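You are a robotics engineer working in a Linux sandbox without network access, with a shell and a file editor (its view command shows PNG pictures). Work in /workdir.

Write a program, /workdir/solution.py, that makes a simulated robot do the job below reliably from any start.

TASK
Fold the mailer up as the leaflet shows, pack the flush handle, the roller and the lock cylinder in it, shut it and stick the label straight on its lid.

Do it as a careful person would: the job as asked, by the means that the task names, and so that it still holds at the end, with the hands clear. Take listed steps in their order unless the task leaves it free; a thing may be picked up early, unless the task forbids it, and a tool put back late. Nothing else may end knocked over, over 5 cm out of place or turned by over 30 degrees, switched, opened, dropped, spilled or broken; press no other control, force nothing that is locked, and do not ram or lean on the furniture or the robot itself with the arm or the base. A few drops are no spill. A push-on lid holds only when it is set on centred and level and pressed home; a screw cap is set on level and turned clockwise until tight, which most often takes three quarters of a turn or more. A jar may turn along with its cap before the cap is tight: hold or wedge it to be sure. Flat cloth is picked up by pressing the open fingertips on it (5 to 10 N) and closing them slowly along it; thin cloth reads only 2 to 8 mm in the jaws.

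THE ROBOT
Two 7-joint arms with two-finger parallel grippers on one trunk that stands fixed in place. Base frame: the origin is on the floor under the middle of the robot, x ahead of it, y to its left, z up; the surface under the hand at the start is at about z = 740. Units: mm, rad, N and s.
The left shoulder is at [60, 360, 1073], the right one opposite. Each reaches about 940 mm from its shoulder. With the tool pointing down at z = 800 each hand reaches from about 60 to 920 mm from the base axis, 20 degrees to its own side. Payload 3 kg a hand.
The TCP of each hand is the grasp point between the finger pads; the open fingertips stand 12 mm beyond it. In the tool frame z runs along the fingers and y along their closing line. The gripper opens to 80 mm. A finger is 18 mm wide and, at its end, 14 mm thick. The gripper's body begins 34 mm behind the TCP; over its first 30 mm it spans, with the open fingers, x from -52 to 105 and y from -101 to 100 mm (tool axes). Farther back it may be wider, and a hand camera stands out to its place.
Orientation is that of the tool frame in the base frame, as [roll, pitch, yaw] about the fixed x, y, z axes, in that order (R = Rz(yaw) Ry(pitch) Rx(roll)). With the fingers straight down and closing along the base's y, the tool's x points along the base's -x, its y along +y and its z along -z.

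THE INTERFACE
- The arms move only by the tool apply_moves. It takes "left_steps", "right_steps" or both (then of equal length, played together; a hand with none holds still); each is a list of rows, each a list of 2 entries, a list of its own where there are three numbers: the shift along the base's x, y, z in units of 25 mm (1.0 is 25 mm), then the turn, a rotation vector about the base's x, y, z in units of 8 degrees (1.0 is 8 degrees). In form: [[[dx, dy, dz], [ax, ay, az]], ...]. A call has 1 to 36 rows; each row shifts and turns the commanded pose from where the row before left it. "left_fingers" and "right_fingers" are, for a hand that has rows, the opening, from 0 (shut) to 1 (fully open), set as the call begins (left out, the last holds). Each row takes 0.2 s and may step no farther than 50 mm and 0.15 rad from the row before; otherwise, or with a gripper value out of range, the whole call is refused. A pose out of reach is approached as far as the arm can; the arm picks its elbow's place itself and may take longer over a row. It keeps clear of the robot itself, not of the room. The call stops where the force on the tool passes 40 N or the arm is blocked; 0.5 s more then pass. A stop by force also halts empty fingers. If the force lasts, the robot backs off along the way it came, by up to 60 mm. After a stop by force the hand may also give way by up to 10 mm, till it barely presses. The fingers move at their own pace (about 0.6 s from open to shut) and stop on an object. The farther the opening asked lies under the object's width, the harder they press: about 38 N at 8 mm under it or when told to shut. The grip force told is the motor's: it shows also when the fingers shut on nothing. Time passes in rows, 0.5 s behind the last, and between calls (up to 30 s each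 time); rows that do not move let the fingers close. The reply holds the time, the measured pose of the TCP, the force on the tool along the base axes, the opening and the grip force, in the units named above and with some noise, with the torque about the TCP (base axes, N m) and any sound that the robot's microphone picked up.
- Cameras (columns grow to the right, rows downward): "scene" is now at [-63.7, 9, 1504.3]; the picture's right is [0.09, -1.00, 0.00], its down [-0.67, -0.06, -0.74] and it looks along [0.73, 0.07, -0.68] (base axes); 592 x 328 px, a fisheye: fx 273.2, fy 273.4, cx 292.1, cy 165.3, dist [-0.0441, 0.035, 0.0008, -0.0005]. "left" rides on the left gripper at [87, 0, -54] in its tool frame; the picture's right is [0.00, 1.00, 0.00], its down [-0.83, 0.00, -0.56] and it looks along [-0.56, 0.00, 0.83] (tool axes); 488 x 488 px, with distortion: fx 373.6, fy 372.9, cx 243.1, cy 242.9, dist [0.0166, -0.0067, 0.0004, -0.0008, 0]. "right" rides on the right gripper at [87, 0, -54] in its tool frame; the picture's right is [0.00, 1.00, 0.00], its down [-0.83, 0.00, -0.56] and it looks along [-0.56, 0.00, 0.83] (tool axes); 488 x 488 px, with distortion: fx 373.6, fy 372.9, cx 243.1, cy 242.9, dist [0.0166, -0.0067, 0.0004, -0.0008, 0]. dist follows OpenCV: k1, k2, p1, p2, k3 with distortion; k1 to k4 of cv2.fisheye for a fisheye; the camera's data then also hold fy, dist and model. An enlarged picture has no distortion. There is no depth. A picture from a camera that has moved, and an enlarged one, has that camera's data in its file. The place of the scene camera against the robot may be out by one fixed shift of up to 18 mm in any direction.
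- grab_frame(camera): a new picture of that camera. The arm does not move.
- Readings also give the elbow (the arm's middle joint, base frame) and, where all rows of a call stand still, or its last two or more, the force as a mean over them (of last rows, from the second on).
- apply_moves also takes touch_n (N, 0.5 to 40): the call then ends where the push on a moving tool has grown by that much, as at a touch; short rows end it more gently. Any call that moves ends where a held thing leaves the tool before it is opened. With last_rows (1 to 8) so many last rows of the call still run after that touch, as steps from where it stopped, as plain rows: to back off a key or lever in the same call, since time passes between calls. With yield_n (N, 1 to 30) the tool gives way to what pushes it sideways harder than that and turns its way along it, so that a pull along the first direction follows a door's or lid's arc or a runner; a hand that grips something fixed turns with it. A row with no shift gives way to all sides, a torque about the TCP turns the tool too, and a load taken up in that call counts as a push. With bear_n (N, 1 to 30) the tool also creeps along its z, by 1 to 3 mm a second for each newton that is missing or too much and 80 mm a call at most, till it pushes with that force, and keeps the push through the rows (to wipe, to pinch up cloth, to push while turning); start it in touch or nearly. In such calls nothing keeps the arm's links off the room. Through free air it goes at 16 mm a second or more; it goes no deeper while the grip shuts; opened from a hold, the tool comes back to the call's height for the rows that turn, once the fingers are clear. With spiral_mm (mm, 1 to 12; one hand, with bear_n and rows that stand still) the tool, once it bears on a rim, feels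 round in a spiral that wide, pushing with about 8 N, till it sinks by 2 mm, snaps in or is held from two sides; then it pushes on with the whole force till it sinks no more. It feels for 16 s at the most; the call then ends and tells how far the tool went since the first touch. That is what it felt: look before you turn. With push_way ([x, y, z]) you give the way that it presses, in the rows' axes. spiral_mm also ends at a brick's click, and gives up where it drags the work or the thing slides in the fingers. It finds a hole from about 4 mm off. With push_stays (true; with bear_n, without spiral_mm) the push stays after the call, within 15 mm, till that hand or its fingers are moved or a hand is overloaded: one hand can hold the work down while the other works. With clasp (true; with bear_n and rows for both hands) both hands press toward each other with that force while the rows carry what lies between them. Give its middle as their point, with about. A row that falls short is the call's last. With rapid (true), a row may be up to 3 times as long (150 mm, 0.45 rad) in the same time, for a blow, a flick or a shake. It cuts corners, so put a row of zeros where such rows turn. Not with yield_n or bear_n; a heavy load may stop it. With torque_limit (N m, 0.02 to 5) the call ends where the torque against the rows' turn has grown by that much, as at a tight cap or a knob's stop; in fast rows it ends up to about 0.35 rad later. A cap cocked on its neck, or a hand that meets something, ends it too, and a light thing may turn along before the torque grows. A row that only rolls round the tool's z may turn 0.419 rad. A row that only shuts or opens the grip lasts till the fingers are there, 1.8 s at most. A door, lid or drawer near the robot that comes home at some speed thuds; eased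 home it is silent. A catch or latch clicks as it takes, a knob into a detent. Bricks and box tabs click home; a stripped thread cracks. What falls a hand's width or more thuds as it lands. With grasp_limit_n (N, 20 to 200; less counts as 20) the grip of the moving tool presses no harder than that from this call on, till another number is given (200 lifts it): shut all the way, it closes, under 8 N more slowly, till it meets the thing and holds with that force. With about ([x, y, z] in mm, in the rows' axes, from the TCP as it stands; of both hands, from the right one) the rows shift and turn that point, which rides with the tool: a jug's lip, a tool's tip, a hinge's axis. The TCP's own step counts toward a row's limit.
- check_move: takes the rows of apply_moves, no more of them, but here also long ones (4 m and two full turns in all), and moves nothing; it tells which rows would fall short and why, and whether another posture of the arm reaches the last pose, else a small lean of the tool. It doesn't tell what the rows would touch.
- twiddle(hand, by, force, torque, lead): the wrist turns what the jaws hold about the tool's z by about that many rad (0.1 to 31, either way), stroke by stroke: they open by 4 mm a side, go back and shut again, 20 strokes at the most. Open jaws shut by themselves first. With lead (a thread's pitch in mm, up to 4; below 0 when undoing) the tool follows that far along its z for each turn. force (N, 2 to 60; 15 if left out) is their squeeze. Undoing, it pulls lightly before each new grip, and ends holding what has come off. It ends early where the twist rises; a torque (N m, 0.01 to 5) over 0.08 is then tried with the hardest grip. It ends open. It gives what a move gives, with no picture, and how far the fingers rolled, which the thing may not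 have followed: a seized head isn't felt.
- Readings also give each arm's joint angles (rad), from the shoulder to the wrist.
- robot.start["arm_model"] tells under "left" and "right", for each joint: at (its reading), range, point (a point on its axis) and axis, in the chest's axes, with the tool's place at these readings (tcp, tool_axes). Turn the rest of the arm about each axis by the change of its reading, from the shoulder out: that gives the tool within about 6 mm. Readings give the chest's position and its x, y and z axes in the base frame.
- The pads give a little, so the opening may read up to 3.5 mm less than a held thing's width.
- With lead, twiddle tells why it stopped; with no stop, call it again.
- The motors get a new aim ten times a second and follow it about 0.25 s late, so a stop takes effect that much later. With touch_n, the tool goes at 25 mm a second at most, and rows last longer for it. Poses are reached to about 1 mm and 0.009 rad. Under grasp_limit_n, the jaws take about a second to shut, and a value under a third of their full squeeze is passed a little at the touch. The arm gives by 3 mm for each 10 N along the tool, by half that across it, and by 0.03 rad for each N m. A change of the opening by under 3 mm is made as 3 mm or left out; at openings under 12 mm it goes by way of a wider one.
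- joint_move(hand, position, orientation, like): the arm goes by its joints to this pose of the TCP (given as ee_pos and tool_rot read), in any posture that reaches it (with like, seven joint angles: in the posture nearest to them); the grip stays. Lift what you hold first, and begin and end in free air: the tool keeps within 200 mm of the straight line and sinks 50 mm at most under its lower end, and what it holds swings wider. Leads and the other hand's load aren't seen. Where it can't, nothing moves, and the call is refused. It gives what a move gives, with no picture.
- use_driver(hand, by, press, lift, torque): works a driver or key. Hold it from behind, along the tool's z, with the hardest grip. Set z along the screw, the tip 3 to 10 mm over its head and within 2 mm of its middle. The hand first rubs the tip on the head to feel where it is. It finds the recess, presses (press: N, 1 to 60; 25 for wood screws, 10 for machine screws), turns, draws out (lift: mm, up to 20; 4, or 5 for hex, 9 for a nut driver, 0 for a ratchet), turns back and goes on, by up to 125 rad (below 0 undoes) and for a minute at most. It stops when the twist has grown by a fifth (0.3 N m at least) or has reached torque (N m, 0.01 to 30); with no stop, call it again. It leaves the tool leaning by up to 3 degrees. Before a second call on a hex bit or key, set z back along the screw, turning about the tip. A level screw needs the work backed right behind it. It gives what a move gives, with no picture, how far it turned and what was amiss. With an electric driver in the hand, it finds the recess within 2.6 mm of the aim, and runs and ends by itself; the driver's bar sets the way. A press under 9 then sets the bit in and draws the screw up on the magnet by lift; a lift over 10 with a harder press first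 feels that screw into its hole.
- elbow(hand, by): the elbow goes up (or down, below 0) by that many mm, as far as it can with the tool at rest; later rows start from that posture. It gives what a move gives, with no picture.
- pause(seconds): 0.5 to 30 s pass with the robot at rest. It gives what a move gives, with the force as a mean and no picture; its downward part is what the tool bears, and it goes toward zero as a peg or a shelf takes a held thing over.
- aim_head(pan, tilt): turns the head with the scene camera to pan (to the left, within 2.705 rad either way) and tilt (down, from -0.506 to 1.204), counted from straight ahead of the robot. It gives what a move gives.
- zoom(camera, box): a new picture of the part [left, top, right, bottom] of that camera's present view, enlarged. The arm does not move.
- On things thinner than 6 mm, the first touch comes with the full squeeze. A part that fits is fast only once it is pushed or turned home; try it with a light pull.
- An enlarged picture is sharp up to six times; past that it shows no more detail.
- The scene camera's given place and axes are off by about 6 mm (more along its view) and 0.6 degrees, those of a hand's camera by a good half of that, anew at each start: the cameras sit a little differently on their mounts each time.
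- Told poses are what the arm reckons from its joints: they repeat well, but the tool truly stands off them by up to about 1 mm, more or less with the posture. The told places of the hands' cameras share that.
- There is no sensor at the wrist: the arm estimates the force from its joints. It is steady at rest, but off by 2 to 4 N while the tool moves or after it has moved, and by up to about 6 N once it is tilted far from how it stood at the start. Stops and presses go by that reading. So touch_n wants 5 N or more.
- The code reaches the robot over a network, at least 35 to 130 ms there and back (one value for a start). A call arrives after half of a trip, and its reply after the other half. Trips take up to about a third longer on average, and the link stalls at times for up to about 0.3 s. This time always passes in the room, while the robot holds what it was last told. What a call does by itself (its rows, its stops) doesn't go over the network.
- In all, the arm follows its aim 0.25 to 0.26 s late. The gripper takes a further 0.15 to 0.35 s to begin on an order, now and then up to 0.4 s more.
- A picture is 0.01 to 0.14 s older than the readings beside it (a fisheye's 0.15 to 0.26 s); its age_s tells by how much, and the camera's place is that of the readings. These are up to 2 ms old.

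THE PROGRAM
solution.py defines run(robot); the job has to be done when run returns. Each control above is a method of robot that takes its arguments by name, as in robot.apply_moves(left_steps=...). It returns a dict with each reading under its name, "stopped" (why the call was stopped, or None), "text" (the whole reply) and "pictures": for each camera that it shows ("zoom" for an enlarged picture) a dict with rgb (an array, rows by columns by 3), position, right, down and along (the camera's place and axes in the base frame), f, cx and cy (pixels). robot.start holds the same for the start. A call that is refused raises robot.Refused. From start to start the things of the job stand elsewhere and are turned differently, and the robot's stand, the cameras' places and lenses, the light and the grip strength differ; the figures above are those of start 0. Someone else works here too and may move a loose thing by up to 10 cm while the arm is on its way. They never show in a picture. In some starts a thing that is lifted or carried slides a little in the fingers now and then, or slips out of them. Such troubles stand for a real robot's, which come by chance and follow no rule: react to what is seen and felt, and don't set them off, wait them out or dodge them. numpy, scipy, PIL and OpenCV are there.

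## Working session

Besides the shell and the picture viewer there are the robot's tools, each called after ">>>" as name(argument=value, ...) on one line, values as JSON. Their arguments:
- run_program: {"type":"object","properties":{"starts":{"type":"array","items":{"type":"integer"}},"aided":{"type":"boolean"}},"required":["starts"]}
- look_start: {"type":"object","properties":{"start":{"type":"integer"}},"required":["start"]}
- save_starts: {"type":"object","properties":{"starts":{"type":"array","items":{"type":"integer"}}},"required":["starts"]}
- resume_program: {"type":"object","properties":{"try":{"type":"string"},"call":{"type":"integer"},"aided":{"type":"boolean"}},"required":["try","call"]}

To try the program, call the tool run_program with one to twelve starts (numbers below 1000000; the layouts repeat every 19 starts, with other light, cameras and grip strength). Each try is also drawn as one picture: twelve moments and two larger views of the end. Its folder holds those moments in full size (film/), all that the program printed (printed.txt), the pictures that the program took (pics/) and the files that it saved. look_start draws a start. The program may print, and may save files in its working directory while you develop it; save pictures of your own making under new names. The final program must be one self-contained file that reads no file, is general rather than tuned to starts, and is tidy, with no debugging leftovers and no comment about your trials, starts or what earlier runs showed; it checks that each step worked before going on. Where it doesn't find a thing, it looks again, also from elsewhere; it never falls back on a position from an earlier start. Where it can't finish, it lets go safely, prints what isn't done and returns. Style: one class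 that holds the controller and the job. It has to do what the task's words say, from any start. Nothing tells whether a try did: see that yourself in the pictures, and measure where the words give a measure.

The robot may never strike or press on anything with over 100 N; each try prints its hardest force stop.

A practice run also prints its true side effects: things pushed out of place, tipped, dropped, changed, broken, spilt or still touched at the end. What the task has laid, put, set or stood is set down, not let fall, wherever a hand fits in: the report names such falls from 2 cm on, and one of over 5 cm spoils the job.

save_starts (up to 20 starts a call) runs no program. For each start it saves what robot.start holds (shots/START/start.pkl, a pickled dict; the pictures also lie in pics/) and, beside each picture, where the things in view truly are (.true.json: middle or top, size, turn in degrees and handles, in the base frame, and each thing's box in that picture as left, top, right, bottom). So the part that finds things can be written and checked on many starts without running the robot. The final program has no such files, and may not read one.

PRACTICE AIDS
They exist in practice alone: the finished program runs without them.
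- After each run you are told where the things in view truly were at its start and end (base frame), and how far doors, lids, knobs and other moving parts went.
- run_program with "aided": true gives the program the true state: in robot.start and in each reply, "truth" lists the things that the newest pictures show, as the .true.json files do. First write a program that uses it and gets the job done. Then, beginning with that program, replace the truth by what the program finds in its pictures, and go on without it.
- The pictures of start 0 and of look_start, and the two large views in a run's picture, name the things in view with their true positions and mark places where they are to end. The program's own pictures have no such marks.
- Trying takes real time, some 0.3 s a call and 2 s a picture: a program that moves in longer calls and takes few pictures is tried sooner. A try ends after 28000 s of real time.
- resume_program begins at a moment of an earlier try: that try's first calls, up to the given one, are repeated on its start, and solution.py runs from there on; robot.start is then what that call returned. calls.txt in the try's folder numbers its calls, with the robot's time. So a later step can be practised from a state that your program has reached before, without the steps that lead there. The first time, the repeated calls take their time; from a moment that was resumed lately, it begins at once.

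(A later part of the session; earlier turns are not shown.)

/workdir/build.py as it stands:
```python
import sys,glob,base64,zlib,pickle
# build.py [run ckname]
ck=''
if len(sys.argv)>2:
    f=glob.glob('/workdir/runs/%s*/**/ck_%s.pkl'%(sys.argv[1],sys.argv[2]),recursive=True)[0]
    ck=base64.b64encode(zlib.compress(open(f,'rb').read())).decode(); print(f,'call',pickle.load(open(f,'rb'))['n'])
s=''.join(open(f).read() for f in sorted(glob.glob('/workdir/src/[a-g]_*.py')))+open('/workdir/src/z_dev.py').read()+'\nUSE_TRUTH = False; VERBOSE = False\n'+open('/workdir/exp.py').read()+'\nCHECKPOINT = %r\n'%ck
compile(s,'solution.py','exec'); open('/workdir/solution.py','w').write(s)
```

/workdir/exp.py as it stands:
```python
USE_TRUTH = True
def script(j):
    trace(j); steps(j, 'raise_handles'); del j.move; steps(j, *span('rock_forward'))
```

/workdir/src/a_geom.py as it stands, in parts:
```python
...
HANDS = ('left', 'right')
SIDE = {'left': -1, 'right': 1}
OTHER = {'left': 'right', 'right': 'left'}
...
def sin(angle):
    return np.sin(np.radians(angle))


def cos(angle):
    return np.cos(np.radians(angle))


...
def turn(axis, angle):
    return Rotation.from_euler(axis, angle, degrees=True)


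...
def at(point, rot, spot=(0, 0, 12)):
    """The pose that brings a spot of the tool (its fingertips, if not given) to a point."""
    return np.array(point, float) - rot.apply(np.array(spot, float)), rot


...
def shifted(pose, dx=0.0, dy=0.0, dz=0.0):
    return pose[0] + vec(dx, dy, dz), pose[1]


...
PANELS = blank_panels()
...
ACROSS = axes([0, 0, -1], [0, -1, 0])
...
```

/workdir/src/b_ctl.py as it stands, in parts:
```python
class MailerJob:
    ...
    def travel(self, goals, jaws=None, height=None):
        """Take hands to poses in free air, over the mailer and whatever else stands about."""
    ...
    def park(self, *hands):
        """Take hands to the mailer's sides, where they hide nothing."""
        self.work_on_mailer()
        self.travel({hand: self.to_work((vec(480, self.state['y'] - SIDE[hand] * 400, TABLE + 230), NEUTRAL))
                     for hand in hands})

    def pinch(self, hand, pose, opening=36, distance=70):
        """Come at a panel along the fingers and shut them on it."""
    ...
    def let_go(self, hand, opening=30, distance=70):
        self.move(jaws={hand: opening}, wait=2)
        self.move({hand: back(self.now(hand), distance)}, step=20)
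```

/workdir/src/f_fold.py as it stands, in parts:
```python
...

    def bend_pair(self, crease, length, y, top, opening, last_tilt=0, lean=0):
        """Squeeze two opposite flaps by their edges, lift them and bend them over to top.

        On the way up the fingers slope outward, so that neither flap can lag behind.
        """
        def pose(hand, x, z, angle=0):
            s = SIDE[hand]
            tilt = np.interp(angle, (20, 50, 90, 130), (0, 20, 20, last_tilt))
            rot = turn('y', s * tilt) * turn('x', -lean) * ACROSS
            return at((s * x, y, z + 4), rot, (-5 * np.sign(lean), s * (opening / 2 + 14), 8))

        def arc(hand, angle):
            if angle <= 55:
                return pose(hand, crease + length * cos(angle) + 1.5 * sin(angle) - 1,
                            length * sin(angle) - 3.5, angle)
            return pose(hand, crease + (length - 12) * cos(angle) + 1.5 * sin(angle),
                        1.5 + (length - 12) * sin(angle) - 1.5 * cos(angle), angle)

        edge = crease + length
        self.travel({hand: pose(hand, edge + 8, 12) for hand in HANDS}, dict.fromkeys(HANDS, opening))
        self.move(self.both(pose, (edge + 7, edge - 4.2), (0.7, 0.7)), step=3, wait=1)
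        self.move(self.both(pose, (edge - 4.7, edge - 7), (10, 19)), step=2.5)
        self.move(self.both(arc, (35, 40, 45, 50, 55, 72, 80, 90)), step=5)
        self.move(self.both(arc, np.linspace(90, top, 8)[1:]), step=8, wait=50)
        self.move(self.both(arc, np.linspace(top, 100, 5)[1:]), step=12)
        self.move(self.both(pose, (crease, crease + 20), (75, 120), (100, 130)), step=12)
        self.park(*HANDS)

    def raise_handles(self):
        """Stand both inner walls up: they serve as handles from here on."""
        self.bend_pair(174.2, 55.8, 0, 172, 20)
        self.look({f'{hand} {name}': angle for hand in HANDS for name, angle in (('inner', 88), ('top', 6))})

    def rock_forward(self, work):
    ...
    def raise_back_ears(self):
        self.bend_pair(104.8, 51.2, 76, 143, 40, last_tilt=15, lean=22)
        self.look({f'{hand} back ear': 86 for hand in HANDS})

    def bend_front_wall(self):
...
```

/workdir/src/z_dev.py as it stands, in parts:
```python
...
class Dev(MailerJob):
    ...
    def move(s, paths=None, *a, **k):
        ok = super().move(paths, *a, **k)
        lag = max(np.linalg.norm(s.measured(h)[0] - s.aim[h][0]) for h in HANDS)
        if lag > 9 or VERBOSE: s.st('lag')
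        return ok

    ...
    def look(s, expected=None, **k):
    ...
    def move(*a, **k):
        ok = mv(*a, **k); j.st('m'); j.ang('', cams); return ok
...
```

```bash
cd /workdir && cat lib1.py; cat runs/076_start8/printed.txt; cat runs/075_start8/printed.txt
```

```text
import numpy as np, cv2
from scipy.spatial.transform import Rotation as Rot
np.set_printoptions(precision=1, suppress=True, linewidth=200)
def E(s, a): return Rot.from_euler(s, a, degrees=True)
def V(*a): return np.array(a, float)
def sd(a): return np.sin(np.radians(a))
def cd(a): return np.cos(np.radians(a))
def axes(z, x):
    z = np.array(z, float); z /= np.linalg.norm(z)
    x = np.array(x, float); x -= z*(x@z); x /= np.linalg.norm(x)
    return Rot.from_matrix(np.stack([x, np.cross(z, x), z], 1))
HANDS = ('left', 'right'); SG = {'left': -1, 'right': 1}; OTHER = {'left': 'right', 'right': 'left'}
RX = axes([0, 0, -1], [0, -1, 0])      # closing along mailer x, camera to the front; tool y = -x
def at(p, R, off=(0, 0, 12)): return (np.array(p, float)-R.apply(np.array(off, float)), R)
def about(pose, c, R): return (np.array(c, float)+R.apply(pose[0]-np.array(c, float)), R*pose[1])
def up(pose, dz=0, d=(0, 0, 0)): return (pose[0]+V(0, 0, dz)+np.array(d, float), pose[1])
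def back(pose, d): return (pose[0]-pose[1].apply([0, 0, d]), pose[1])
class Abort(Exception): pass
def run(robot):
    b = Bot(robot)
    try: main(b)
    except Abort: print('ABORT'); b.ang('end')
class Bot:
    strict = True
    def __init__(s, robot):
        s.robot = robot; s.r = robot.start; s.n = 0; s.A = {}
        s.cmd = {h: s.meas(h) for h in HANDS}; s.T = {}; s.upd(s.r)
    def meas(s, h): return np.array(s.r[h+'_ee_pos']), Rot.from_euler('xyz', s.r[h+'_tool_rot'])
    def upd(s, r):
        for t in r.get('truth') or []: s.T[t['name']] = t
    def frame(s, look=True):
        if look: s.ang('frame')
        m = s.T['mailer']; s.o = V(m['centre'][0], m['centre'][1], 740); s.M = E('z', m['yaw'])
    def W(s, p): return s.o+s.M.apply(p[0]), s.M*p[1]
    def L(s, p): return s.M.inv().apply(p[0]-s.o), s.M.inv()*p[1]
    def now(s, h): return s.L(s.cmd[h])
    def go(s, step=40, turn=0.13, hold=0, w=None, **kw):
        paths = {h: kw.pop(h) for h in HANDS if h in kw}
        paths = {h: [s.W(p) for p in ([q] if isinstance(q, tuple) else q)] for h, q in paths.items()}
        for h in HANDS:
            if h not in paths: paths[h] = [s.cmd[h]]
        n = max(len(q) for q in paths.values())
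        for q in paths.values(): q += [q[-1]]*(n-len(q))
        cur = dict(s.cmd); poses = {h: [] for h in paths}
        for i in range(n):
            k = 1
            for h, q in paths.items():
                k = max(k, int(np.ceil(np.linalg.norm(q[i][0]-cur[h][0])/step)), int(np.ceil((q[i][1]*cur[h][1].inv()).magnitude()/turn)))
            for h, q in paths.items():
                rv = (q[i][1]*cur[h][1].inv()).as_rotvec()
                for j in range(1, k+1): poses[h].append((cur[h][0]+(q[i][0]-cur[h][0])*j/k, Rot.from_rotvec(rv*j/k)*cur[h][1]))
                cur[h] = q[i]
        for h in poses: poses[h] += [poses[h][-1]]*hold
        for a in range(0, len(poses[h]), 36):
            args = dict(kw)
            for h in poses:
                rows = []; c = s.cmd[h]
                for p in poses[h][a:a+36]:
                    rows.append([((p[0]-c[0])/25).tolist(), (np.degrees((p[1]*c[1].inv()).as_rotvec())/8).tolist()]); c = p
                args[h+'_steps'] = rows; s.cmd[h] = c
                if w and h in w and a == 0: args[h+'_fingers'] = w[h]/80
            s.r = r = s.robot.apply_moves(**args); s.n += 1
            extra = [l for l in r['text'].split('\n') if 'reach' in l or 'sound' in l or 'click' in l or 'heard' in l]
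            err = max(np.linalg.norm(s.meas(h)[0]-s.cmd[h][0]) for h in HANDS)
            short = any('reach' in l for l in extra) or err > 12
            if extra or r['stopped'] or short: s.st('call %d' % s.n, ' '.join(extra)[:400])
            if r['stopped'] or short:
                s.cmd = {h: s.meas(h) for h in HANDS}
                if s.strict: raise Abort()
                return False
        return True
    def st(s, tag, more=''):
        f = s.M.inv().apply
        print(tag, ' | '.join('%s p%s e%s F%s o%.1f' % (h[0], s.L(s.meas(h))[0].round(), f(s.meas(h)[0]-s.cmd[h][0]), f(s.r[h+'_force']), s.r[h+'_opening']) for h in HANDS), s.r['stopped'] or '', more)
    def ang(s, tag, cams=('scene',)):
        T = {}
        for c in cams:
            r = s.robot.grab_frame(camera=c); s.upd(r); s.n += 1
            T.update({t['name']: t for t in r['truth']})
        def short(n): return n[7:].replace('left ', 'L').replace('right ', 'R').replace('wall top', 'top').replace(' wall', '').replace('lid wing', 'wing').replace(' flap', '').replace('front ear', 'fe').replace('back ear', 'be')
        out = ' '.join('%s=%d' % (short(n), round(t['now'])) for n, t in T.items() if 'now' in t and n.startswith('mailer') and abs(t['now']-s.A.get(n, 0)) >= 1.5 and not s.A.update({n: t['now']}))
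        m = T.get('mailer'); loc = ''
        if m and hasattr(s, 'o'): loc = '@%s yaw%+.1f tilt%s' % (s.M.inv().apply(V(*m['centre'])-s.o), (m['yaw']-s.M.as_euler('zyx', degrees=True)[0]+180) % 360-180, m['tilt'])
        print('  [%d] %s: %s %s' % (s.n, tag, out, loc))
def both(f, pts): return {h: [f(h, *p) for p in pts] for h in HANDS}
def squeeze(b, xh, L, y, top, w=20, tilt=0, lean=0, dbg=False):
    """fold two opposite flaps"""
    def P(h, x, z, t=0):
        s = SG[h]; R = E('y', s*tilt*np.clip((t-45)/45, 0, 1))*E('x', -lean)*RX
        return at([s*x, y, z+4], R, (-5*np.sign(lean), s*(w/2+14), 8))
    b.go(**both(P, [(xh+L+8, 130)]), w={h: w for h in HANDS})
    b.go(**both(P, [(xh+L+8, 12)]))
    b.go(**both(P, [(xh+L+7, 0.7), (xh+L-4.2, 0.7)]), step=3, hold=1)
    if dbg: b.st('squeeze')
    b.go(**both(P, [(xh+L-4.7, 10), (xh+L-7, 19)]), step=2.5)
    if dbg: b.ang('20')
    def arc(t):
        if t <= 90: return (xh+L*cd(t)+1.5*sd(t)-1, 1.5+L*sd(t)-6-6*max(0, t-60)/30, t)
        return (xh+(L-12)*cd(t)+1.5*sd(t), 1.5+(L-12)*sd(t)-1.5*cd(t), t)
    b.go(**both(P, [arc(t) for t in range(35, 91, 5)]), step=6)
    if dbg: b.ang('90')
    ts = list(np.linspace(90, top, 8))
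    b.go(**both(P, [arc(t) for t in ts[1:]]), step=8, hold=50)
    if dbg: b.ang('top')
    b.go(**both(P, [arc(t) for t in np.linspace(top, 100, 5)[1:]]+[(arc(100)[0]+6, 75, 90), (xh+20, 120, 90)]), step=12)
def handle(h, lean=0, z=42, y=0): return (V(SG[h]*175.5, y, z), E('x', -lean)*RX)
def rock(b, deg=62, to=None):
    G = {h: handle(h, 38, 42, 25) for h in HANDS}
    b.go(**{h: back(G[h], 45) for h in HANDS}, w={h: 36 for h in HANDS})
    b.go(**G, step=20)
    b.go(hold=2, w={h: 0 for h in HANDS})
    if to:
        b.go(**{h: up(G[h], 4) for h in HANDS})
        b.o = V(to[0], to[1], 740); b.M = E('z', to[2])
        b.go(**{h: up(G[h], 4) for h in HANDS}, step=20, turn=0.05); b.go(**G)
    def P(h, a): return up(about(G[h], (0, -56.5, 1.5), E('x', a)), -0.5*min(1, a/20))
    ts = np.linspace(0, deg, 10)
    b.go(**both(P, [(a,) for a in ts[1:]]), hold=50); b.st('rock'); b.ang('rock')
    b.go(**both(P, [(a,) for a in ts[-2::-1]]), hold=1)
    b.go(hold=2, w={h: 30 for h in HANDS})
    b.go(**{h: up(G[h], 70) for h in HANDS}, step=20)
HF = V(0, -56.5, 1.5)
def park(h): return (V(SG[h]*260, -20, 190), RX)
def front_wall(b, h='right', top=126, cam=1, d=18):
    s = SG[h]
    def P(f, out=0, dz=0):
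        u = V(0, -cd(f), sd(f))
        return at(HF+V(s*35, 0, dz)+(58.5-d+out)*u, axes(-u, (s*cam, 0, 0)))
    b.go(**{h: P(55, 50, 20), OTHER[h]: park(OTHER[h])}, w={h: 36})
    b.go(**{h: [P(55, 30), P(55, 0)]}, step=12)
    b.go(hold=4, w={h: 0}); b.st('hook'); b.ang('hook')
    b.go(**{h: [P(f) for f in np.linspace(58, top, 12)[1:]]}, hold=120); b.st('top'); b.ang('top', (OTHER[h],))
    b.go(**{h: [P(f) for f in np.linspace(top, 76, 8)[1:]]}, hold=1)
    b.go(hold=2, w={h: 30})
    b.go(**{h: P(76, 70)}, step=20)
def grip_handle(b, h, tilt=12):
    G = about(handle(h), (SG[h]*175.2, 0, 2), E('y', SG[h]*tilt))
    b.go(**{h: back(G, 60)}, w={h: 44}); b.go(**{h: G}, step=20); b.go(hold=2, w={h: 0})
def let_go(b, h, w=30, d=60):
    b.go(hold=2, w={h: w}); b.go(**{h: back(b.now(h), d)}, step=20)
def front_ear(b, h, f, top=138):
    s = SG[h]; u = V(0, -cd(f), sd(f)); n = V(0, sd(f), cd(f))
    def P(a, out=0):
        e = cd(a)*V(s, 0, 0)+sd(a)*n
        return at(HF+V(s*104.8, 0, 0)+39*e+(27+out)*u, axes(-u, -e))
    b.go(**{h: P(0, 75)}, w={h: 36}); b.go(**{h: P(0)}, step=20); b.go(hold=2, w={h: 0}); b.st('ear')
    b.go(**{h: [P(a) for a in np.linspace(0, top, 20)[1:]]}, hold=60); b.st('top'); b.ang('top')
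    b.go(**{h: [P(a) for a in np.linspace(top, 80, 9)[1:]]})
    let_go(b, h, 24, 70)
HB = V(0, 56.5, 1.5)
def ear_pose(h, f, a, t, s_, beta, dz=0):
    s = SG[h]; u = V(0, cd(f), sd(f)); n = V(0, -sd(f), cd(f)); e = cd(a)*V(s, 0, 0)+sd(a)*n
    return (HB+V(s*104.8, 0, dz)+t*u+s_*e, axes(-(cd(beta)*u+sd(beta)*e), -sd(beta)*u+cd(beta)*e))
def raise_back(b, h='left', a=86):
    def P(f): return ear_pose(h, f, a, 27, 38, 44, -1.5*min(1, f/20))
    b.go(**{h: back(P(0), 70), OTHER[h]: park(OTHER[h])}, w={h: 36}); b.go(**{h: P(0)}, step=20); b.go(hold=2, w={h: 0}); b.st('ear')
    b.go(**{h: [P(f) for f in np.linspace(0, 58, 9)[1:]]}, hold=40); b.st('top'); b.ang('top')
    b.go(**{h: [P(f) for f in np.linspace(58, 33, 5)[1:]]})
    let_go(b, h, 30, 70)
def hold_back(b, f0, h='left', a=86, a1=68):
    def P(f):
        k = np.clip((f-f0)/(90-f0), 0, 1)
        return ear_pose(h, f, a+(a1-a)*k, 35, 43, 10, -5*min(1, 3*k))
    b.go(**{h: back(P(f0), 60)}, w={h: 36}); b.go(**{h: P(f0)}, step=20); b.go(hold=2, w={h: 0}); b.st('ear')
    b.go(**{h: [P(f) for f in np.linspace(f0, 90, 9)[1:]]}, hold=2); b.st('top'); b.ang('top')
def start_outer(b, h, top=36):
    s = SG[h]
    def P(t): return up(handle(h), d=(s*(66*(cd(t)-1)-3*min(1, t/15)), 0, 66*sd(t)))
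    b.go(**{h: back(P(0), 60)}, w={h: 44}); b.go(**{h: P(0)}, step=20); b.go(hold=2, w={h: 0})
    b.go(**{h: [P(t) for t in np.linspace(0, top, 8)[1:]]}, hold=20); b.st('outer'); b.ang('outer')
    b.go(**{h: [P(t) for t in np.linspace(top, 18, 4)[1:]]})
    let_go(b, h, 50, 60)
def roll(b, h, t0=16, y=-8):
    s = SG[h]
    def O(x, z, tilt, w): return at((s*x, y, z), E('y', s*tilt)*RX, (0, -s*w/2, 12))
    T = 38
    def A(t, w=80):
        if t < 90-T: return O(108.3+66*cd(t)+2*cd(T)-10*sd(T), 1.5+66*sd(t)-2*sd(T)-10*cd(T), T, w)
        r = 56-5*(t-52)/38
        return O(108.3+r*cd(t)+1.5*sd(t), 1.5+r*sd(t)-1.5*cd(t), T, w)
    s0 = O(182, 11, T, 80)
    b.go(**{h: back(up(s0, 10), 70)}, w={h: 80}); b.go(**{h: [back(up(s0, 5), 20), s0]}, step=15); b.st('in'); b.ang('in')
    b.go(**{h: [A(t) for t in np.linspace(t0+2, 75, 10)]}, step=8); b.st('75'); b.ang('75')
    b.go(**{h: A(72, 52)}, w={h: 52}, hold=2)
    b.go(**{h: [A(80, 52), A(90, 52)]}, step=6); b.st('90'); b.ang('90')
    b.go(**{h: [O(109.8, 52, 15, 52), O(109.8, 40, 4, 52)]}, step=6, turn=0.08); b.st('down'); b.ang('down')
    for w, z, t in ((42, 32, 2), (32, 28, 0), (22, 26, 0), (14, 26, 0)):
        b.go(**{h: O(109.8, z, t, w)}, w={h: w}, hold=2)
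    b.st('14'); b.ang('14')
    b.go(**{h: O(109.8, 26, 0, 10)}, w={h: 0}, hold=4); b.st('shut'); b.ang('shut')
def handle_at(h, t, psi, r=40.5, lean=0, y=0):
    s = SG[h]
    x = 108.3+59*cd(t)+6.9*cd(t+6)+r*cd(psi); z = 1.5+59*sd(t)+6.9*sd(t+6)+r*sd(psi)
    return (V(s*x, y, z), E('y', s*(90-psi))*E('x', -lean)*RX)
def lift_outer(b, h, psi0=78, top=50, psi1=102):
    def P(t): return up(handle_at(h, t, psi0+(psi1-psi0)*t/top), d=(-SG[h]*2*min(1, t/15), 0, 0))
    b.go(**{h: [P(t) for t in np.linspace(0, top, 9)[1:]]}, hold=20); b.st('outer'); b.ang('outer')
    b.go(**{h: [handle_at(h, t, psi1) for t in np.linspace(top, 27, 4)[1:]]})
    let_go(b, h, 50, 60)
def push_front(b, h='right', top=158, lean=0):
    o = OTHER[h]; R = E('x', lean)*RX
    def H(z, y=285): return at((0, y, z), RX)
    def P(f, out=0, dz=0):
        u = V(0, -cd(f), sd(f)); n = V(0, sd(f), cd(f)); m = V(0, cd(lean), sd(lean)); a = V(0, sd(lean), -cd(lean))
        c = HF+58.5*u-1.5*n-4*m+10*a if f < 90-lean else HF+48.5*u-5.5*n
        return at(c-out*m+V(0, 0, dz), R, (-5, 0, 8))
    b.go(**{o: [up(H(110, 200), d=(SG[o]*180, 0, 0)), H(110, 294), H(110, 294)], h: [up(P(46, 14, 90), d=(SG[h]*200, 0, 0))]*2+[P(46, 14, 90)]}, w={o: 50, h: 50})
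    b.go(**{o: H(14, 294), h: P(46, 14)}, step=25); b.go(**{o: [H(0.3, 294), H(0.3, 283)]}, step=4, hold=1); b.st('hold')
    b.go(**{h: [P(f) for f in np.linspace(46, 70, 5)]}, step=6, hold=2); b.st('70'); b.ang('70'); b.go(**{h: [P(f) for f in np.linspace(76, 100, 5)]}, step=6, hold=2); b.st('100'); b.ang('100')
    b.go(**{h: [P(f) for f in np.linspace(100, top, 10)[1:]]}, step=6, hold=100); b.st('top'); b.ang('top')
    b.go(**{h: [P(f) for f in np.linspace(top, 85, 8)[1:]]+[P(85, 6, 50)]}, step=12)
    b.go(**{o: [H(3, 290), H(110, 290)], h: [up(b.now(h), 50), park(h)]}, step=20)
def back_wall(b, h='left', a=86):
    def P(f): return ear_pose(h, f, a, 27, 38, 44, -1.5*min(1, f/20))
    b.go(**{h: back(P(0), 70)}, w={h: 36}); b.go(**{h: P(0)}, step=20); b.go(hold=2, w={h: 0})
    b.go(**{h: [P(f) for f in np.linspace(0, 58, 9)[1:]]}, hold=40)
    b.go(**{h: [P(f) for f in np.linspace(58, 33, 5)[1:]]})
    let_go(b, h, 30, 70)
    hold_back(b, 29)
def roll(b, h, t0=25, y=-8):
    s = SG[h]
    def O(x, z, tilt, w): return at((s*x, y, z), E('y', s*tilt)*RX, (0, -s*w/2, 12))
    T = 38
    def A(t, w=80):
        if t < 90-T: return O(108.3+66*cd(t)+2*cd(T)-10*sd(T), 1.5+66*sd(t)-2*sd(T)-10*cd(T), T, w)
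        r = 56-5*(t-52)/38
        return O(108.3+r*cd(t)+1.5*sd(t), 1.5+r*sd(t)-1.5*cd(t), T, w)
    s0 = O(182, 11, T, 80)
    b.go(**{h: back(up(s0, 10), 70)}, w={h: 80}); b.go(**{h: [back(up(s0, 5), 20), s0]}, step=15)
    b.go(**{h: [A(t) for t in np.linspace(t0+2, 90, 12)]}, step=8); b.st('90'); b.ang('90')
    b.go(**{h: [O(109.8, 52, 15, 80), O(109.8, 44, 2, 80)]}, step=6, turn=0.08); b.st('down'); b.ang('down')
    b.go(**{h: [O(109.8, 36, 0, 80), O(109.8, 28, 0, 80)]}, step=6, turn=0.08); b.st('down'); b.ang('down')
    for w in (64, 50, 38, 28, 20, 13):
        b.go(**{h: O(109.8, 28, 0, w)}, w={h: w}, hold=5); b.st('w%d' % w); b.ang('w')
    b.go(**{h: O(109.8, 28, 0, 10)}, w={h: 0}, hold=8); b.st('shut'); b.ang('shut')
def chk(b, **paths):
    import re
    args = {}
    n = max(len(q) for q in paths.values())
    for h, q in paths.items():
        c = b.cmd[h]; rows = []
        for p in list(q)+[q[-1]]*(n-len(q)):
            p = b.W(p); rows.append([((p[0]-c[0])/25).tolist(), (np.degrees((p[1]*c[1].inv()).as_rotvec())/8).tolist()]); c = p
        args[h+'_steps'] = rows
    r = b.robot.check_move(**args)
    out = []
    for h in HANDS:
        t = r.get(h+' hand would fall short')
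        if t:
            m = re.search(r'row (\d+): (.*?); short by ([\d.]+)', str(t))
            out.append(h[0]+(':%s %s %s' % (m[1], m[2].replace('the arm ', '').replace('would meet the ', '')[:14], m[3]) if m else str(t)[:80]))
    return ' '.join(out) or 'ok'
def RY(h, cam=1): return axes([0, 0, -1], [-SG[h]*cam, 0, 0])   # closing along y, camera inward
def fear_pose(h, f, a, t, s_, beta, dz=0):
    s = SG[h]; u = V(0, -cd(f), sd(f)); n = V(0, sd(f), cd(f)); e = cd(a)*V(s, 0, 0)+sd(a)*n
    return (HF+V(s*104.8, 0, dz)+t*u+s_*e, axes(-(cd(beta)*u+sd(beta)*e), -sd(beta)*u+cd(beta)*e))
def crank(b, h, f0, top=145, A=-96):
    def P(f, a): return fear_pose(h, f, a, 44, 34, 23, -1 if f > f0+5 else 0)
    way = [(82, -10), (87, -25), (90, -45), (92, -65), (96, -80), (105, A)]
    b.go(**{h: back(P(f0, 0), 70)}, w={h: 36}); b.go(**{h: P(f0, 0)}, step=20); b.go(hold=2, w={h: 0}); b.st('ear')
    b.go(**{h: [P(*p) for p in way]}, hold=2); b.st('rev'); b.ang('rev')
    b.go(**{h: [P(f, A) for f in np.linspace(105, top, 8)[1:]]}, hold=80); b.st('top'); b.ang('top')
    b.go(**{h: [P(f, A) for f in np.linspace(top, 105, 8)[1:]]+[P(*p) for p in way[-2:0:-1]]+[P(85, 0), P(85, 20), P(85, 0)]}, hold=2)
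    let_go(b, h, 30, 70)
ZR = [[[0, 0, 0], [0, 0, 0]]]
def heard(r): return ' '.join(l for l in r['text'].split('\n') if 'heard' in l)
def roll(b, h, t0=25, y=-8):
    s = SG[h]
    def O(x, z, tilt, w): return at((s*x, y, z), E('y', s*tilt)*RX, (0, -s*w/2, 12))
    T = 38
    def A(t, w=80):
        if t < 90-T: return O(108.3+66*cd(t)+2*cd(T)-10*sd(T), 1.5+66*sd(t)-2*sd(T)-10*cd(T), T, w)
        r = 56-5*(t-52)/38
        return O(108.3+r*cd(t)+1.5*sd(t), 1.5+r*sd(t)-1.5*cd(t), T, w)
    s0 = O(182, 11, T, 80)
    b.go(**{h: back(up(s0, 10), 70)}, w={h: 80}); b.go(**{h: [back(up(s0, 5), 20), s0]}, step=15)
    b.go(**{h: [A(t) for t in np.linspace(t0+2, 90, 12)]}, step=8); b.st('90'); b.ang('90')
    b.go(**{h: O(110.8, 52, 38, 44)}, w={h: 44}, step=6, hold=2)
    b.go(**{h: [O(110.8, 52, 15, 44), O(110.8, 46, 0, 44)]}, step=6, turn=0.08); b.st('down'); b.ang('down')
    b.strict = False
    for w, z in ((37, 38), (30, 31), (23, 27), (17, 25), (12, 24)):
        b.go(**{h: O(110.3, z, 0, w)}, w={h: w}, hold=2)
    b.st('12'); b.ang('12')
    seat(b, h)
def seat(b, h):
    for n, w in ((20, 12), (20, 0), (26, 10), (30, 0), (30, 13))+((20, 0), (26, 10), (30, 0), (30, 13))*2:
        b.r = r = b.robot.apply_moves(**{h+'_steps': ZR*10, h+'_fingers': w/80}, bear_n=n, push_stays=True); b.n += 1
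        print('bear', n, w, 'o%.1f' % r[h+'_opening'], r[h+'_ee_pos'][2], heard(r), r['stopped'] or '')
        if 'click' in heard(r): break
    b.cmd[h] = b.meas(h)
    b.go(**{h: up(b.now(h), 8)}, w={h: 24}, hold=2); b.strict = True
def front_hold(h, x=68, z=50, lean=30): return (V(SG[h]*x, -57.5, z), E('y', SG[h]*lean)*RY(h, -1))
HL = V(0, 56.5, 60.5)
def on_lid(lam, pose):
    R = E('x', 90+lam); return (HL+R.apply(pose[0]), R*pose[1])
def tuck_pose(h, lam, tau, x=35, r=36, beta=20):
    s = SG[h]; u = V(0, cd(tau), sd(tau)); e = V(s, 0, 0)
    return on_lid(lam, (V(s*x, 109.5, 0)+r*u, axes(-(cd(beta)*u+sd(beta)*e), -sd(beta)*u+cd(beta)*e)))
def wing_pose(h, lam, a, T=55, r=40, y=58, yaw=0):
    s = SG[h]; k = np.clip((a-(90-T)-0)/(90+T-10-(90-T)), 0, 1)
    R = E('z', s*yaw)*E('y', s*T)*RX
    # upper tip corner touches until the wing is square to the fingers, then the lower one
    side = 14*(1-2*np.clip((a-(180-T-15))/25, 0, 1))
    return on_lid(lam, at((s*(97+r*cd(a)+1.5*sd(a)), y, r*sd(a)-1.5*cd(a)), R, (0, s*side, 12)))
def fold_tuck(b, h, lam=-92, tau=115):
    def P(l, t): return tuck_pose(h, l, t)
    b.go(**{h: back(P(0, 0), 50)}, w={h: 40}); b.go(**{h: P(0, 0)}, step=20); b.go(hold=2, w={h: 0}); b.st('tuck')
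    for k in range(3):
        b.go(**{h: [P(lam*f, tau*f) for f in np.linspace(k/3, (k+1)/3, 5)[1:]]}); b.st('t'); b.ang('t', ('scene', h))
    b.go(hold=50)
    b.go(**{h: [P(lam+38*f, tau-47*f) for f in np.linspace(0, 1, 5)[1:]]}, hold=1); b.st('ret')
    let_go(b, h, 30, 60); b.ang('rest', ('scene', h))
def fold_wing(b, h, lam, top=150):
    s = SG[h]
    def P(a, r=40): return wing_pose(h, lam, a, 45, r, yaw=10)
    b.go(**{h: [back(P(-12, 70), 80), back(P(-12, 70), 10), P(-12, 42)]}, w={h: 0}, step=20); b.st('under')
    for a0, a1 in ((0, 40), (50, 90), (100, top)):
        b.go(**{h: [P(a) for a in np.linspace(a0, a1, 6)]}, step=8); b.st('w'); b.ang('w')
    b.go(hold=50)
    b.go(**{h: [P(a) for a in np.linspace(top, 75, 6)[1:]]}); b.go(**{h: back(b.now(h), 70)}); b.ang('rest')
def pick(b, name, lengthwise=False, g=0, tip=5):
    t = b.T[name]; a = V(cd(t['yaw']), sd(t['yaw']), 0)
    x = np.cross(a, [0, 0, 1]) if lengthwise else a
    if x@V(-1, 1, 0) < 0: x = -x
    G = b.L(at(V(t['centre'][0], t['centre'][1], 740+tip)+g*x, axes([0, 0, -1], x)))
    b.go(left=up(G, 170), w={'left': 80 if lengthwise else 56}); b.go(left=up(G, 25)); b.go(left=G, step=12); b.go(hold=3, w={'left': 0})
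    b.go(left=up(G, 170)); b.st('picked')
def place(b, G, w):
    b.go(left=up(G, 150)); b.go(left=up(G, 20)); b.go(left=G, step=8, hold=1); b.st('place')
    b.go(hold=3, w={'left': w}); print(heard(b.r)); b.go(left=up(G, 150))
def pick(b, name, lengthwise=False, g=0, tip=5):
    t = b.T[name]; a = V(cd(t['yaw']), sd(t['yaw']), 0)
    x = np.cross(a, [0, 0, 1]) if lengthwise else a
    if x@V(-1, 1, 0) < 0: x = -x
    G = b.L(at(V(t['centre'][0], t['centre'][1], 740+tip)+g*x, axes([0, 0, -1], x)))
    b.go(left=up(G, 215), w={'left': 80 if lengthwise else 56}); b.go(left=up(G, 25)); b.go(left=G, step=12); b.go(hold=3, w={'left': 0})
    b.go(left=up(G, 215))
def place(b, G, w):
    b.go(left=up(G, 200)); b.go(left=up(G, 20)); b.go(left=G, step=8, hold=1); b.st('place')
    b.go(hold=3, w={'left': w}); print(heard(b.r)); b.go(left=up(G, 200))
def lid_pt(lam, Y, Z, x=0): return HL+E('x', 90+lam).apply([x, Y, Z])
def pitched(h, pitch, lean=0): return E('x', pitch)*E('y', SG[h]*lean)*RY(h, -1)
def raise_lid(b, h, lam, top=5, x=45):
    s = SG[h]; R = pitched(h, -30, 12); f = R.apply([0, 1, 0])[1] < 0
    def P(l, off=0):
        ins = 8 if l < -30 else 0
        return at(lid_pt(l, 109.5-8+ins, -1.5-off, s*x), R, (0, 14 if f else -14, 12-ins))
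    b.go(**{h: back(P(lam, 14), 80)}, w={h: 0}); b.go(**{h: P(lam, 14)}, step=20); b.st('behind')
    b.go(**{h: [P(l) for l in np.linspace(lam, top, 12)]}, step=10, hold=40); b.st('up'); b.ang('up')
    b.go(**{h: [P(l) for l in np.linspace(top, top-32, 4)[1:]]}); b.go(**{h: back(b.now(h), 70)}); b.ang('rest')
def straddle(h, lam, tau, w, r=36, x=20, lo=-40):
    Y, Z = 109.5+r*cd(tau)+1.5*sd(tau), r*sd(tau)-1.5*cd(tau)
    R = pitched(h, max(lo, lam+np.degrees(np.arcsin((Z+1.5)/w))-90)); f = R.apply([0, 1, 0])[1] < 0
    return at(lid_pt(lam, Y, Z, SG[h]*x), R, (0, w/2 if f else -w/2, 12))
def shut(b, h, lam, tau):
    def P(*a, **k): return straddle(h, *a, **k)
    C = ('scene', OTHER[h])
    b.go(**{h: back(P(lam, tau-10, 66), 60)}, w={h: 66}); b.go(**{h: P(lam, tau-10, 66)}, step=20)
    b.go(**{h: [P(lam+(12-lam)*f, tau+(100-tau)*f, 66) for f in np.linspace(0, 1, 7)]}, step=8, hold=1); b.st('grip'); b.ang('grip', C)
    b.go(**{h: [P(l, 100, 66) for l in np.linspace(12, 30, 5)[1:]]}, step=8, hold=1); b.st('30'); b.ang('30', C)
    b.go(**{h: [P(l, 100, 66) for l in np.linspace(30, 50, 5)[1:]]}, step=8, hold=1); b.st('50'); b.ang('50', C)
    b.strict = False
    b.go(**{h: P(50, 112, 58.5)}, w={h: 58.5}, hold=3); b.st('sq'); b.ang('sq', C)
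    b.go(**{h: [P(l, 112, 58.5) for l in np.linspace(50, 60, 4)[1:]]}, step=8, hold=1); b.st('60'); b.ang('60', C)
    b.go(**{h: [P(l, 112, 58.5) for l in np.linspace(60, 67, 3)[1:]]}, step=8, hold=1); b.st('67'); b.ang('67', C)
def cam_pose(target, dirn, dist, upv):
    d = np.array(dirn, float); d /= np.linalg.norm(d)
    Rt = axes(d, upv)*axes([-0.56, 0, 0.83], [0.83, 0, 0.56]).inv()
    return (np.array(target, float)-dist*d-Rt.apply([87, 0, -54]), Rt)
def lab(b):
    t = b.T['label']; print('   label', b.M.inv().apply(V(*t['centre'])-b.o), t['yaw'], t['tilt'], t['size'], t['foot_top_z'])
raise_handles @73 t=102
  [74] m l p[-261.   -0.   24.] e[ 0.6 -0.3  0. ] F[ 0.  0. -0.] o20.1 | r p[262.   1.  24.] e[0.2 0.6 0.1] F[-1.  1.  0.] o20.1
  [75]  true: [0. 0.] -92.0 0 
  [76] m l p[-254.    1.   13.] e[-4.1  1.1  0. ] F[-11.  -0.   1.] o18.0 | r p[254.   1.  13.] e[3.9 0.8 0.4] F[12.  1.  0.] o18.0
  [77]  true: [0. 0.] -92.0 0 
  [78] m l p[-251.    1.   31.] e[-4.1  1.4  0. ] F[-10.   0.   1.] o18.0 | r p[250.   0.  31.] e[3.3 0.1 0.5] F[10. -1.  0.] o18.0
  [79]  true: [0. 0.] -92.0 0 Ltop=9 Linner=9 Rtop=9 Rinner=9
  [80] m l p[-201.    0.   49.] e[-0.   0.4  0.2] F[-3.  1.  1.] o19.8 | r p[202.   0.  49.] e[0.9 0.  0.2] F[4. 0. 1.] o19.5
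  [81]  true: [-36.    0.7] -92.0 0 Louter=11 Linner=119 Rinner=40
  [83] m l p[-155.    1.   24.] e[0.1 1.1 2.5] F[-1.  0. 10.] o19.8 | r p[155.  -0.  21.] e[ 0.4 -0.1  0. ] F[0. 2. 1.] o20.1
  [84]  true: [60.3 20.1] -85.0 0 Louter=0 Ltop=0 Linner=85 Rtop=0 Rinner=19
  [85] m l p[-193.    1.   50.] e[ 0.1  0.8 -0.3] F[ 2.  1. -0.] o20.1 | r p[193.   1.  50.] e[-0.1  0.8 -0. ] F[-1.  0. -1.] o20.1
  [86]  true: [66.3 21.3] -84.0 0 Linner=59
  [87] m l p[-218.    1.  131.] e[ 0.2  0.6 -0.6] F[ 0.  1. -1.] o20.1 | r p[218.   1. 132.] e[-0.4  1.  -0.3] F[-2. -0. -0.] o20.1
  [88]  true: [66.3 21.3] -84.0 0 
  [89] m l p[-400.   14.  229.] e[ 0.4 -0.2 -0.8] F[ 1. -0.  0.] o20.1 | r p[399.  43. 229.] e[-0.1  1.1 -1. ] F[-1.  1.  0.] o20.1
  [90]  true: [66.3 21.3] -84.0 0 
  [91] look moved[ 19. -67.   8.] err[-7.5 56.6 -3.2]  Linner=59(+29) Rtop=0(+6) Rinner=19(+69)
end @91 t=134
rock_forward @91 t=134
  [103] look moved[  10. -101.    8.] err[ -9.2 101.6  -7.4]  
raise_back_ears @103 t=172
  [113] look moved[-1.  1. -1.] err[-0.9  0.6  0.3]  Linner=45(+14)
bend_front_wall @113 t=202
TROUBLE the fingers missed the card pinch:379 < bend_front_wall:1115 < script:1402
  [118] end l p[-394.   65.  230.] e[0.1 0.2 0.1] F[ 1. -0.  0.] o39.9 | r p[  35. -115.   86.] e[-0.3  0.2  0.5] F[1. 1. 0.] o36.0
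  q [[-1.46, 1.06, 1.79, 2.48, -1.08, 1.3, 1.01], [2.46, 0.98, -1.17, 2.83, 2.42, 0.41, -2.56]]
  [119] end true: [0.7 0.8] -83.0 0 Ltop=-1 Rbe=86
  [74] m l p[-262.   -1.   24.] e[ 0.3 -0.6  0. ] F[ 0.  0. -0.] o20.1 | r p[262.   1.  24.] e[ 0.1  0.6 -0.1] F[-1.  1.  0.] o20.1
  [75]  true: [0. 0.] -92.0 0 
  [76] m l p[-254.    1.   13.] e[-4.   0.9  0.2] F[-11.   0.   1.] o17.7 | r p[254.   0.  13.] e[3.8 0.  0.4] F[12.  0.  0.] o17.7
  [77]  true: [0. 0.] -92.0 0 
  [78] m l p[-251.    2.   31.] e[-3.5  1.6 -0.1] F[-11.  -0.   1.] o18.0 | r p[251.  -0.  32.] e[ 3.7 -0.2  0.9] F[11. -0.  0.] o18.0
  [79]  true: [0. 0.] -92.0 0 Ltop=9 Linner=9 Rtop=9 Rinner=9
  [80] m l p[-199.    1.   57.] e[-0.3  1.3  0.1] F[-3.  1.  2.] o19.5 | r p[199.   0.  58.] e[0.5 0.3 0.8] F[ 4. -1.  4.] o19.5
  [81]  true: [-35.   -0.2] -92.0 0 Louter=11 Ltop=11 Linner=117 Rtop=6 Rinner=44
  [83] m l p[-154.    1.   21.] e[1.  1.1 0.2] F[0. 2. 5.] o20.1 | r p[155.   0.  21.] e[-0.1  0.2  0.2] F[0. 1. 2.] o20.1
  [84]  true: [-30.2   3.9] -90.0 0 Louter=0 Ltop=20 Linner=154 Rtop=-3 Rinner=12
  [85] m l p[-192.    1.   56.] e[ 0.5  0.6 -0.5] F[ 2. -1.  0.] o20.1 | r p[192.   0.  57.] e[-0.3  0.1  0. ] F[-1.  2. -0.] o20.1
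  [86]  true: [-28.1   3. ] -90.0 0 Ltop=9 Linner=92 Rinner=17
  [87] m l p[-218.    1.  131.] e[-0.3  0.6 -0.9] F[ 2.  0. -1.] o20.1 | r p[218.   0. 132.] e[0.  0.1 0.1] F[ 0. -0. -1.] o20.1
  [88]  true: [-28.1   3. ] -90.0 0 
  [89] m l p[-400.   14.  230.] e[ 0.4  0.4 -0.2] F[ 1.  0. -0.] o20.1 | r p[398.  42. 230.] e[-0.3 -0.  -0.1] F[-2. -1. -0.] o20.1
  [90]  true: [-28.1   3. ] -90.0 0 
```

```bash
cd /workdir
python3 - <<'E'
s=open('src/f_fold.py').read()
a=s.index("    def bend_pair(");b=s.index("    def raise_handles")
s=s[:a]+'''    def bend_pair(self, name, length, y, top, opening, last_tilt=0, lean=0):
        """Bend two opposite flaps up, one after the other.

        The back of a finger presses on a flap's edge and lifts it by friction, while the other
        hand stems against the push: first at the edge of the flat flap, then at the raised one.
        """
        crease = PANELS[f'right {name}'][1][0]
        lean_rot = turn('x', -lean) * ACROSS

        def finger(hand, x, z, tilt=0):
            s = SIDE[hand]
            return at((s * x, y, z + 4), turn('y', s * tilt) * lean_rot,
                      (-5 * np.sign(lean), s * (opening / 2 + 14), 8))

        def overlap(angle):
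            return np.interp(angle, (0, 20, 33, 45, 60, 90), (4.2, 3.9, 3.4, 2.3, 1.5, 1))

        def arc(hand, angle):
            if angle < 90:
                below = np.interp(angle, (0, 20, 33, 45, 60), (-0.7, 0, 3, 8, 11))
                return finger(hand, crease + length * cos(angle) + 1.5 * sin(angle) - overlap(angle),
                              length * sin(angle) - below)
            return finger(hand, crease + (length - 12) * cos(angle) + 1.5 * sin(angle) - 1,
                          1.5 + (length - 12) * sin(angle) - 1.5 * cos(angle), min(angle - 90, last_tilt))

        def brace(hand, by):
            if self.state[f'{hand} {name}'] < 45:
                return finger(hand, crease + length - by, 0.7)
            return at((SIDE[hand] * (crease - by), y + 2, 14), lean_rot)

        for hand in reversed(HANDS):
            other = OTHER[hand]
            self.travel({hand: finger(hand, crease + length + 8, 12)}, {hand: opening})
            if self.state[f'{other} {name}'] < 45:
                self.travel({other: shifted(brace(other, -8), dz=11)}, {other: opening})
                self.move({other: brace(other, -7), hand: finger(hand, crease + length + 7, 0.7)}, step=3)
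            else:
                self.pinch(other, brace(other, 0), 36, 60)
                self.move({hand: finger(hand, crease + length + 7, 0.7)}, step=3)
            for angles, step, wait in (((0,), 3, 1), ((10, 20), 2.5, 0), ((26, 33, 39, 45, 52, 60, 75, 90), 4, 0),
                                       (np.linspace(90, top, 8)[1:], 8, 50), (np.linspace(top, 100, 5)[1:], 12, 0)):
                self.move({hand: [arc(hand, angle) for angle in angles],
                           other: [brace(other, overlap(angle)) for angle in angles]}, step=step, wait=wait)
            self.move({hand: [finger(hand, crease + 12, length), finger(hand, crease + 20, 100)]}, step=12)
            self.let_go(other, max(opening, 24), 70)
            self.park(*HANDS)
            self.look({f'{hand} {name}': 88, **({f'{hand} top': 6} if name == 'inner' else {})})

'''+s[b:]
s=s.replace('''        self.bend_pair(174.2, 55.8, 0, 172, 20)
        self.look({f'{hand} {name}': angle for hand in HANDS for name, angle in (('inner', 88), ('top', 6))})
''','''        self.bend_pair('inner', 55.8, 0, 172, 20)
''').replace('''        self.bend_pair(104.8, 51.2, 76, 143, 40, last_tilt=15, lean=22)
        self.look({f'{hand} back ear': 86 for hand in HANDS})
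''','''        self.bend_pair('back ear', 51.2, 76, 143, 40, last_tilt=15, lean=22)
''')
open('src/f_fold.py','w').write(s)
E
python3 build.py 074 raise_handles
```

```text
/workdir/runs/074_start8/ck_raise_handles.pkl call 73
```

>>> resume_program(try="074_start8", call=73, aided=true)

```text
start 8: the program ran to its end; ended at 309 s after 103 calls; force stops 0; side effects: sp box front is still touched; picture: runs/077_start8/film.png
truly, at the start (base frame, mm): mailer middle [393.0, -132.0, 741.0], turned -101.0 degrees; flush handle middle [630.0, 128.0, 748.0], turned -118.0 degrees; mailer inside top [397.0, -133.0, 743.0], turned -101.0 degrees; roller middle [360.0, 135.0, 748.0], turned 61.0 degrees; lock cylinder middle [544.0, 58.0, 747.0], turned -77.0 degrees; label middle [609.0, -498.0, 815.0], turned -80.0 degrees; mailer right lid wing middle [538.0, -282.0, 741.0], turned to 0.0 degrees (shut 90.0, open 0.0); mailer right back ear middle [451.0, -276.0, 741.0], turned to 0.0 degrees (shut 90.0, open 0.0); mailer left lid wing middle [585.0, -50.0, 741.0], turned to 0.0 degrees (shut 90.0, open 0.0); label feeder middle [646.0, -491.0, 777.0], turned -80.0 degrees; mailer right wall top middle [360.0, -300.0, 741.0], turned to 0.0 degrees (shut 90.0, open 0.0); mailer right outer wall middle [366.0, -267.0, 741.0], turned to 0.0 degrees (shut 90.0, open 0.0); mailer right inner wall middle [353.0, -331.0, 741.0], turned to 0.0 degrees (shut 90.0, open 0.0); mailer lid middle [560.0, -166.0, 741.0], turned to -0.0 degrees (shut 90.0, open 0.0); mailer left back ear middle [502.0, -22.0, 741.0], turned to 0.0 degrees (shut 90.0, open 0.0); mailer back wall middle [478.0, -149.0, 741.0], turned to -0.0 degrees (shut 90.0, open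 0.0)
truly, at the end (base frame, mm): mailer middle [460.0, -44.0, 741.0], turned -90.0 degrees; flush handle middle [675.0, 185.0, 748.0], turned -180.0 degrees; mailer inside top [464.0, -44.0, 743.0], turned -90.0 degrees; roller middle [314.0, 152.0, 748.0], turned -90.0 degrees; lock cylinder middle [557.0, 240.0, 747.0], turned 0.0 degrees; label middle [609.0, -498.0, 815.0], turned -80.0 degrees; mailer front wall middle [393.0, -44.0, 769.0], turned to 68.1 degrees (shut 90.0, open 0.0); mailer right front ear middle [394.0, -174.0, 768.0], turned to 0.1 degrees (shut 90.0, open 0.0); mailer right outer wall middle [461.0, -182.0, 742.0], turned to 0.6 degrees (shut 90.0, open 0.0); mailer right inner wall middle [461.0, -217.0, 772.0], turned to 83.8 degrees (shut 90.0, open 0.0); mailer left front ear middle [393.0, 86.0, 768.0], turned to 0.2 degrees (shut 90.0, open 0.0); mailer back wall middle [547.0, -43.0, 741.0], turned to 0.0 degrees (shut 90.0, open 0.0); mailer left outer wall middle [460.0, 94.0, 742.0], turned to 0.2 degrees (shut 90.0, open 0.0); mailer left back ear middle [545.0, 63.0, 766.0], turned to 86.8 degrees (shut 90.0, open 0.0); mailer left inner wall middle [460.0, 130.0, 771.0], turned to 85.3 degrees (shut 90.0, open 0.0); mailer left wall top middle [460.0, 127.0, 742.0], turned to 5.4 degrees (shut 90.0, open 0.0)
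truly, parts that move: mailer right lid wing turns from 90 (shut) to 0 (open) degrees: 0 at the start, 0 to 0.5 on the way, 0.5 at the end; mailer right back ear turns from 90 (shut) to 0 (open) degrees: 0 at the start, 0 to 146.9 on the way, 87.2 at the end; mailer left lid wing turns from 90 (shut) to 0 (open) degrees: 0 at the start, 0 to 0.2 on the way, 0.2 at the end; mailer right wall top turns from 90 (shut) to 0 (open) degrees: 0 at the start, 0 to 21.6 on the way, 6.6 at the end; mailer right outer wall turns from 90 (shut) to 0 (open) degrees: 0 at the start, -2.7 to 1.5 on the way, 0.6 at the end; mailer right inner wall turns from 90 (shut) to 0 (open) degrees: 0 at the start, 0 to 154.2 on the way, 83.8 at the end; mailer lid turns from 90 (shut) to 0 (open) degrees: -0 at the start, -0 to 0.5 on the way, 0 at the end; mailer left back ear turns from 90 (shut) to 0 (open) degrees: 0 at the start, 0 to 146.2 on the way, 86.8 at the end
  0. -0.] o2.7
  [109]  true: [0.5 0. ] -91.0 0 
  [110] m l p[-254.    1.   13.] e[-3.9  0.5  0.6] F[-10.   1.   1.] o18.3 | r p[174.   2.  26.] e[3.8 0.4 0.1] F[ 8. -0.  1.] o2.7
  [111]  true: [0.5 1. ] -91.0 0 
  [112] m l p[-251.    0.   32.] e[-3.4  0.1  0.7] F[-6. -0.  0.] o18.3 | r p[174.   3.  26.] e[3.5 0.5 0.1] F[8. 0. 1.] o2.7
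  [113]  true: [0.5 1. ] -91.0 0 Ltop=9 Linner=9
  [114] m l p[-199.    0.   59.] e[-0.3  0.4  1.4] F[-1.  2.  0.] o19.8 | r p[174.   2.  26.] e[ 0.6 -0.1  0.2] F[1. 1. 1.] o2.7
  [115]  true: [-0.5  1. ] -91.0 0 Louter=2 Ltop=11 Linner=78
  [117] m l p[-154.   -0.   22.] e[ 0.1 -0.5  1.3] F[-1.  1.  3.] o19.8 | r p[174.   2.  26.] e[ 0.4 -0.1  0.2] F[-0.  2.  1.] o2.7
  [118]  true: [-0.5  0. ] -91.0 0 Louter=0 Ltop=19 Linner=154
  [119] m l p[-191.   -0.   57.] e[-0.1 -0.3  0.5] F[ 1.  1. -1.] o20.1 | r p[174.   2.  26.] e[ 0.3 -0.1  0.2] F[-1.  2.  1.] o2.7
  [120]  true: [-0.5  1. ] -91.0 0 Ltop=8 Linner=94
  [121] m l p[-219.   -1.  113.] e[-0.5 -0.9  0.8] F[ 1.  1. -2.] o20.1 | r p[174.   2.  26.] e[0.3 0.  0.2] F[-1.  2.  1.] o2.7
  [122]  true: [-0.5  1. ] -91.0 0 Linner=92
  [123] m l p[-218.   -1.  113.] e[-0.1 -0.9  0.9] F[ 2.  0. -2.] o20.1 | r p[174.   2.  26.] e[ 0.3 -0.1  0.2] F[-1.  2.  1.] o23.7
  [124]  true: [-0.5  1. ] -91.0 0 
  [125] m l p[-218.   -1.  113.] e[ 0.  -0.8  0.8] F[ 2.  0. -1.] o20.1 | r p[173.   2.  96.] e[-0.2 -0.2  0.1] F[ 0. -0. -1.] o23.7
  [126]  true: [-0.5  1. ] -91.0 0 
  [127] m l p[-400.   20.  231.] e[ 0.3 -0.8  1.3] F[ 2.  1. -2.] o20.1 | r p[399.  36. 231.] e[-0.1 -0.4  0.9] F[-2. -0. -1.] o23.7
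  [128]  true: [-0.5  1. ] -91.0 0 
  [129] look moved[1.  0.5 0.1] err[-1.8 -1.   0.3]  Rinner=82(+5)
end @129 t=184
rock_forward @129 t=184
  [141] look moved[-1.  0.  0.] err[ 0.2 -0.1  0.4]  Ltop=5(+0) Linner=85(+4)
raise_back_ears @141 t=222
  [155] look moved[ 0.8 -2.9 -0.4] err[ 0.1 -0.8  0.8]  
  [171] look moved[-0.1  0.8 -0.8] err[-0.2 -2.1  0.9]  
bend_front_wall @171 t=301
  [175] ! right hand out of reach, approached as far as the arm can: row 4 (row 4: the arm would meet the robot's body; short by 6.0 mm and 0.105 rad)
TROUBLE a hand fell short of its way bend_front_wall:1134 < script:1420
  [175] end l p[-399.   21.  230.] e[ 0.1 -0.1 -0.1] F[-0. -0.  1.] o39.6 | r p[ 35. -74.  53.] e[  0.5 -48.8   8.7] F[-0. -2.  4.] o2.7
  q [[-0.16, -0.24, 0.18, 2.62, 0.06, 0.76, -0.04], [2.57, 1.72, -1.25, 2.6, 1.95, 1.19, -1.64]]
  [176] end true: [1. 2.] -90.0 0 front=68 Lbe=87
```

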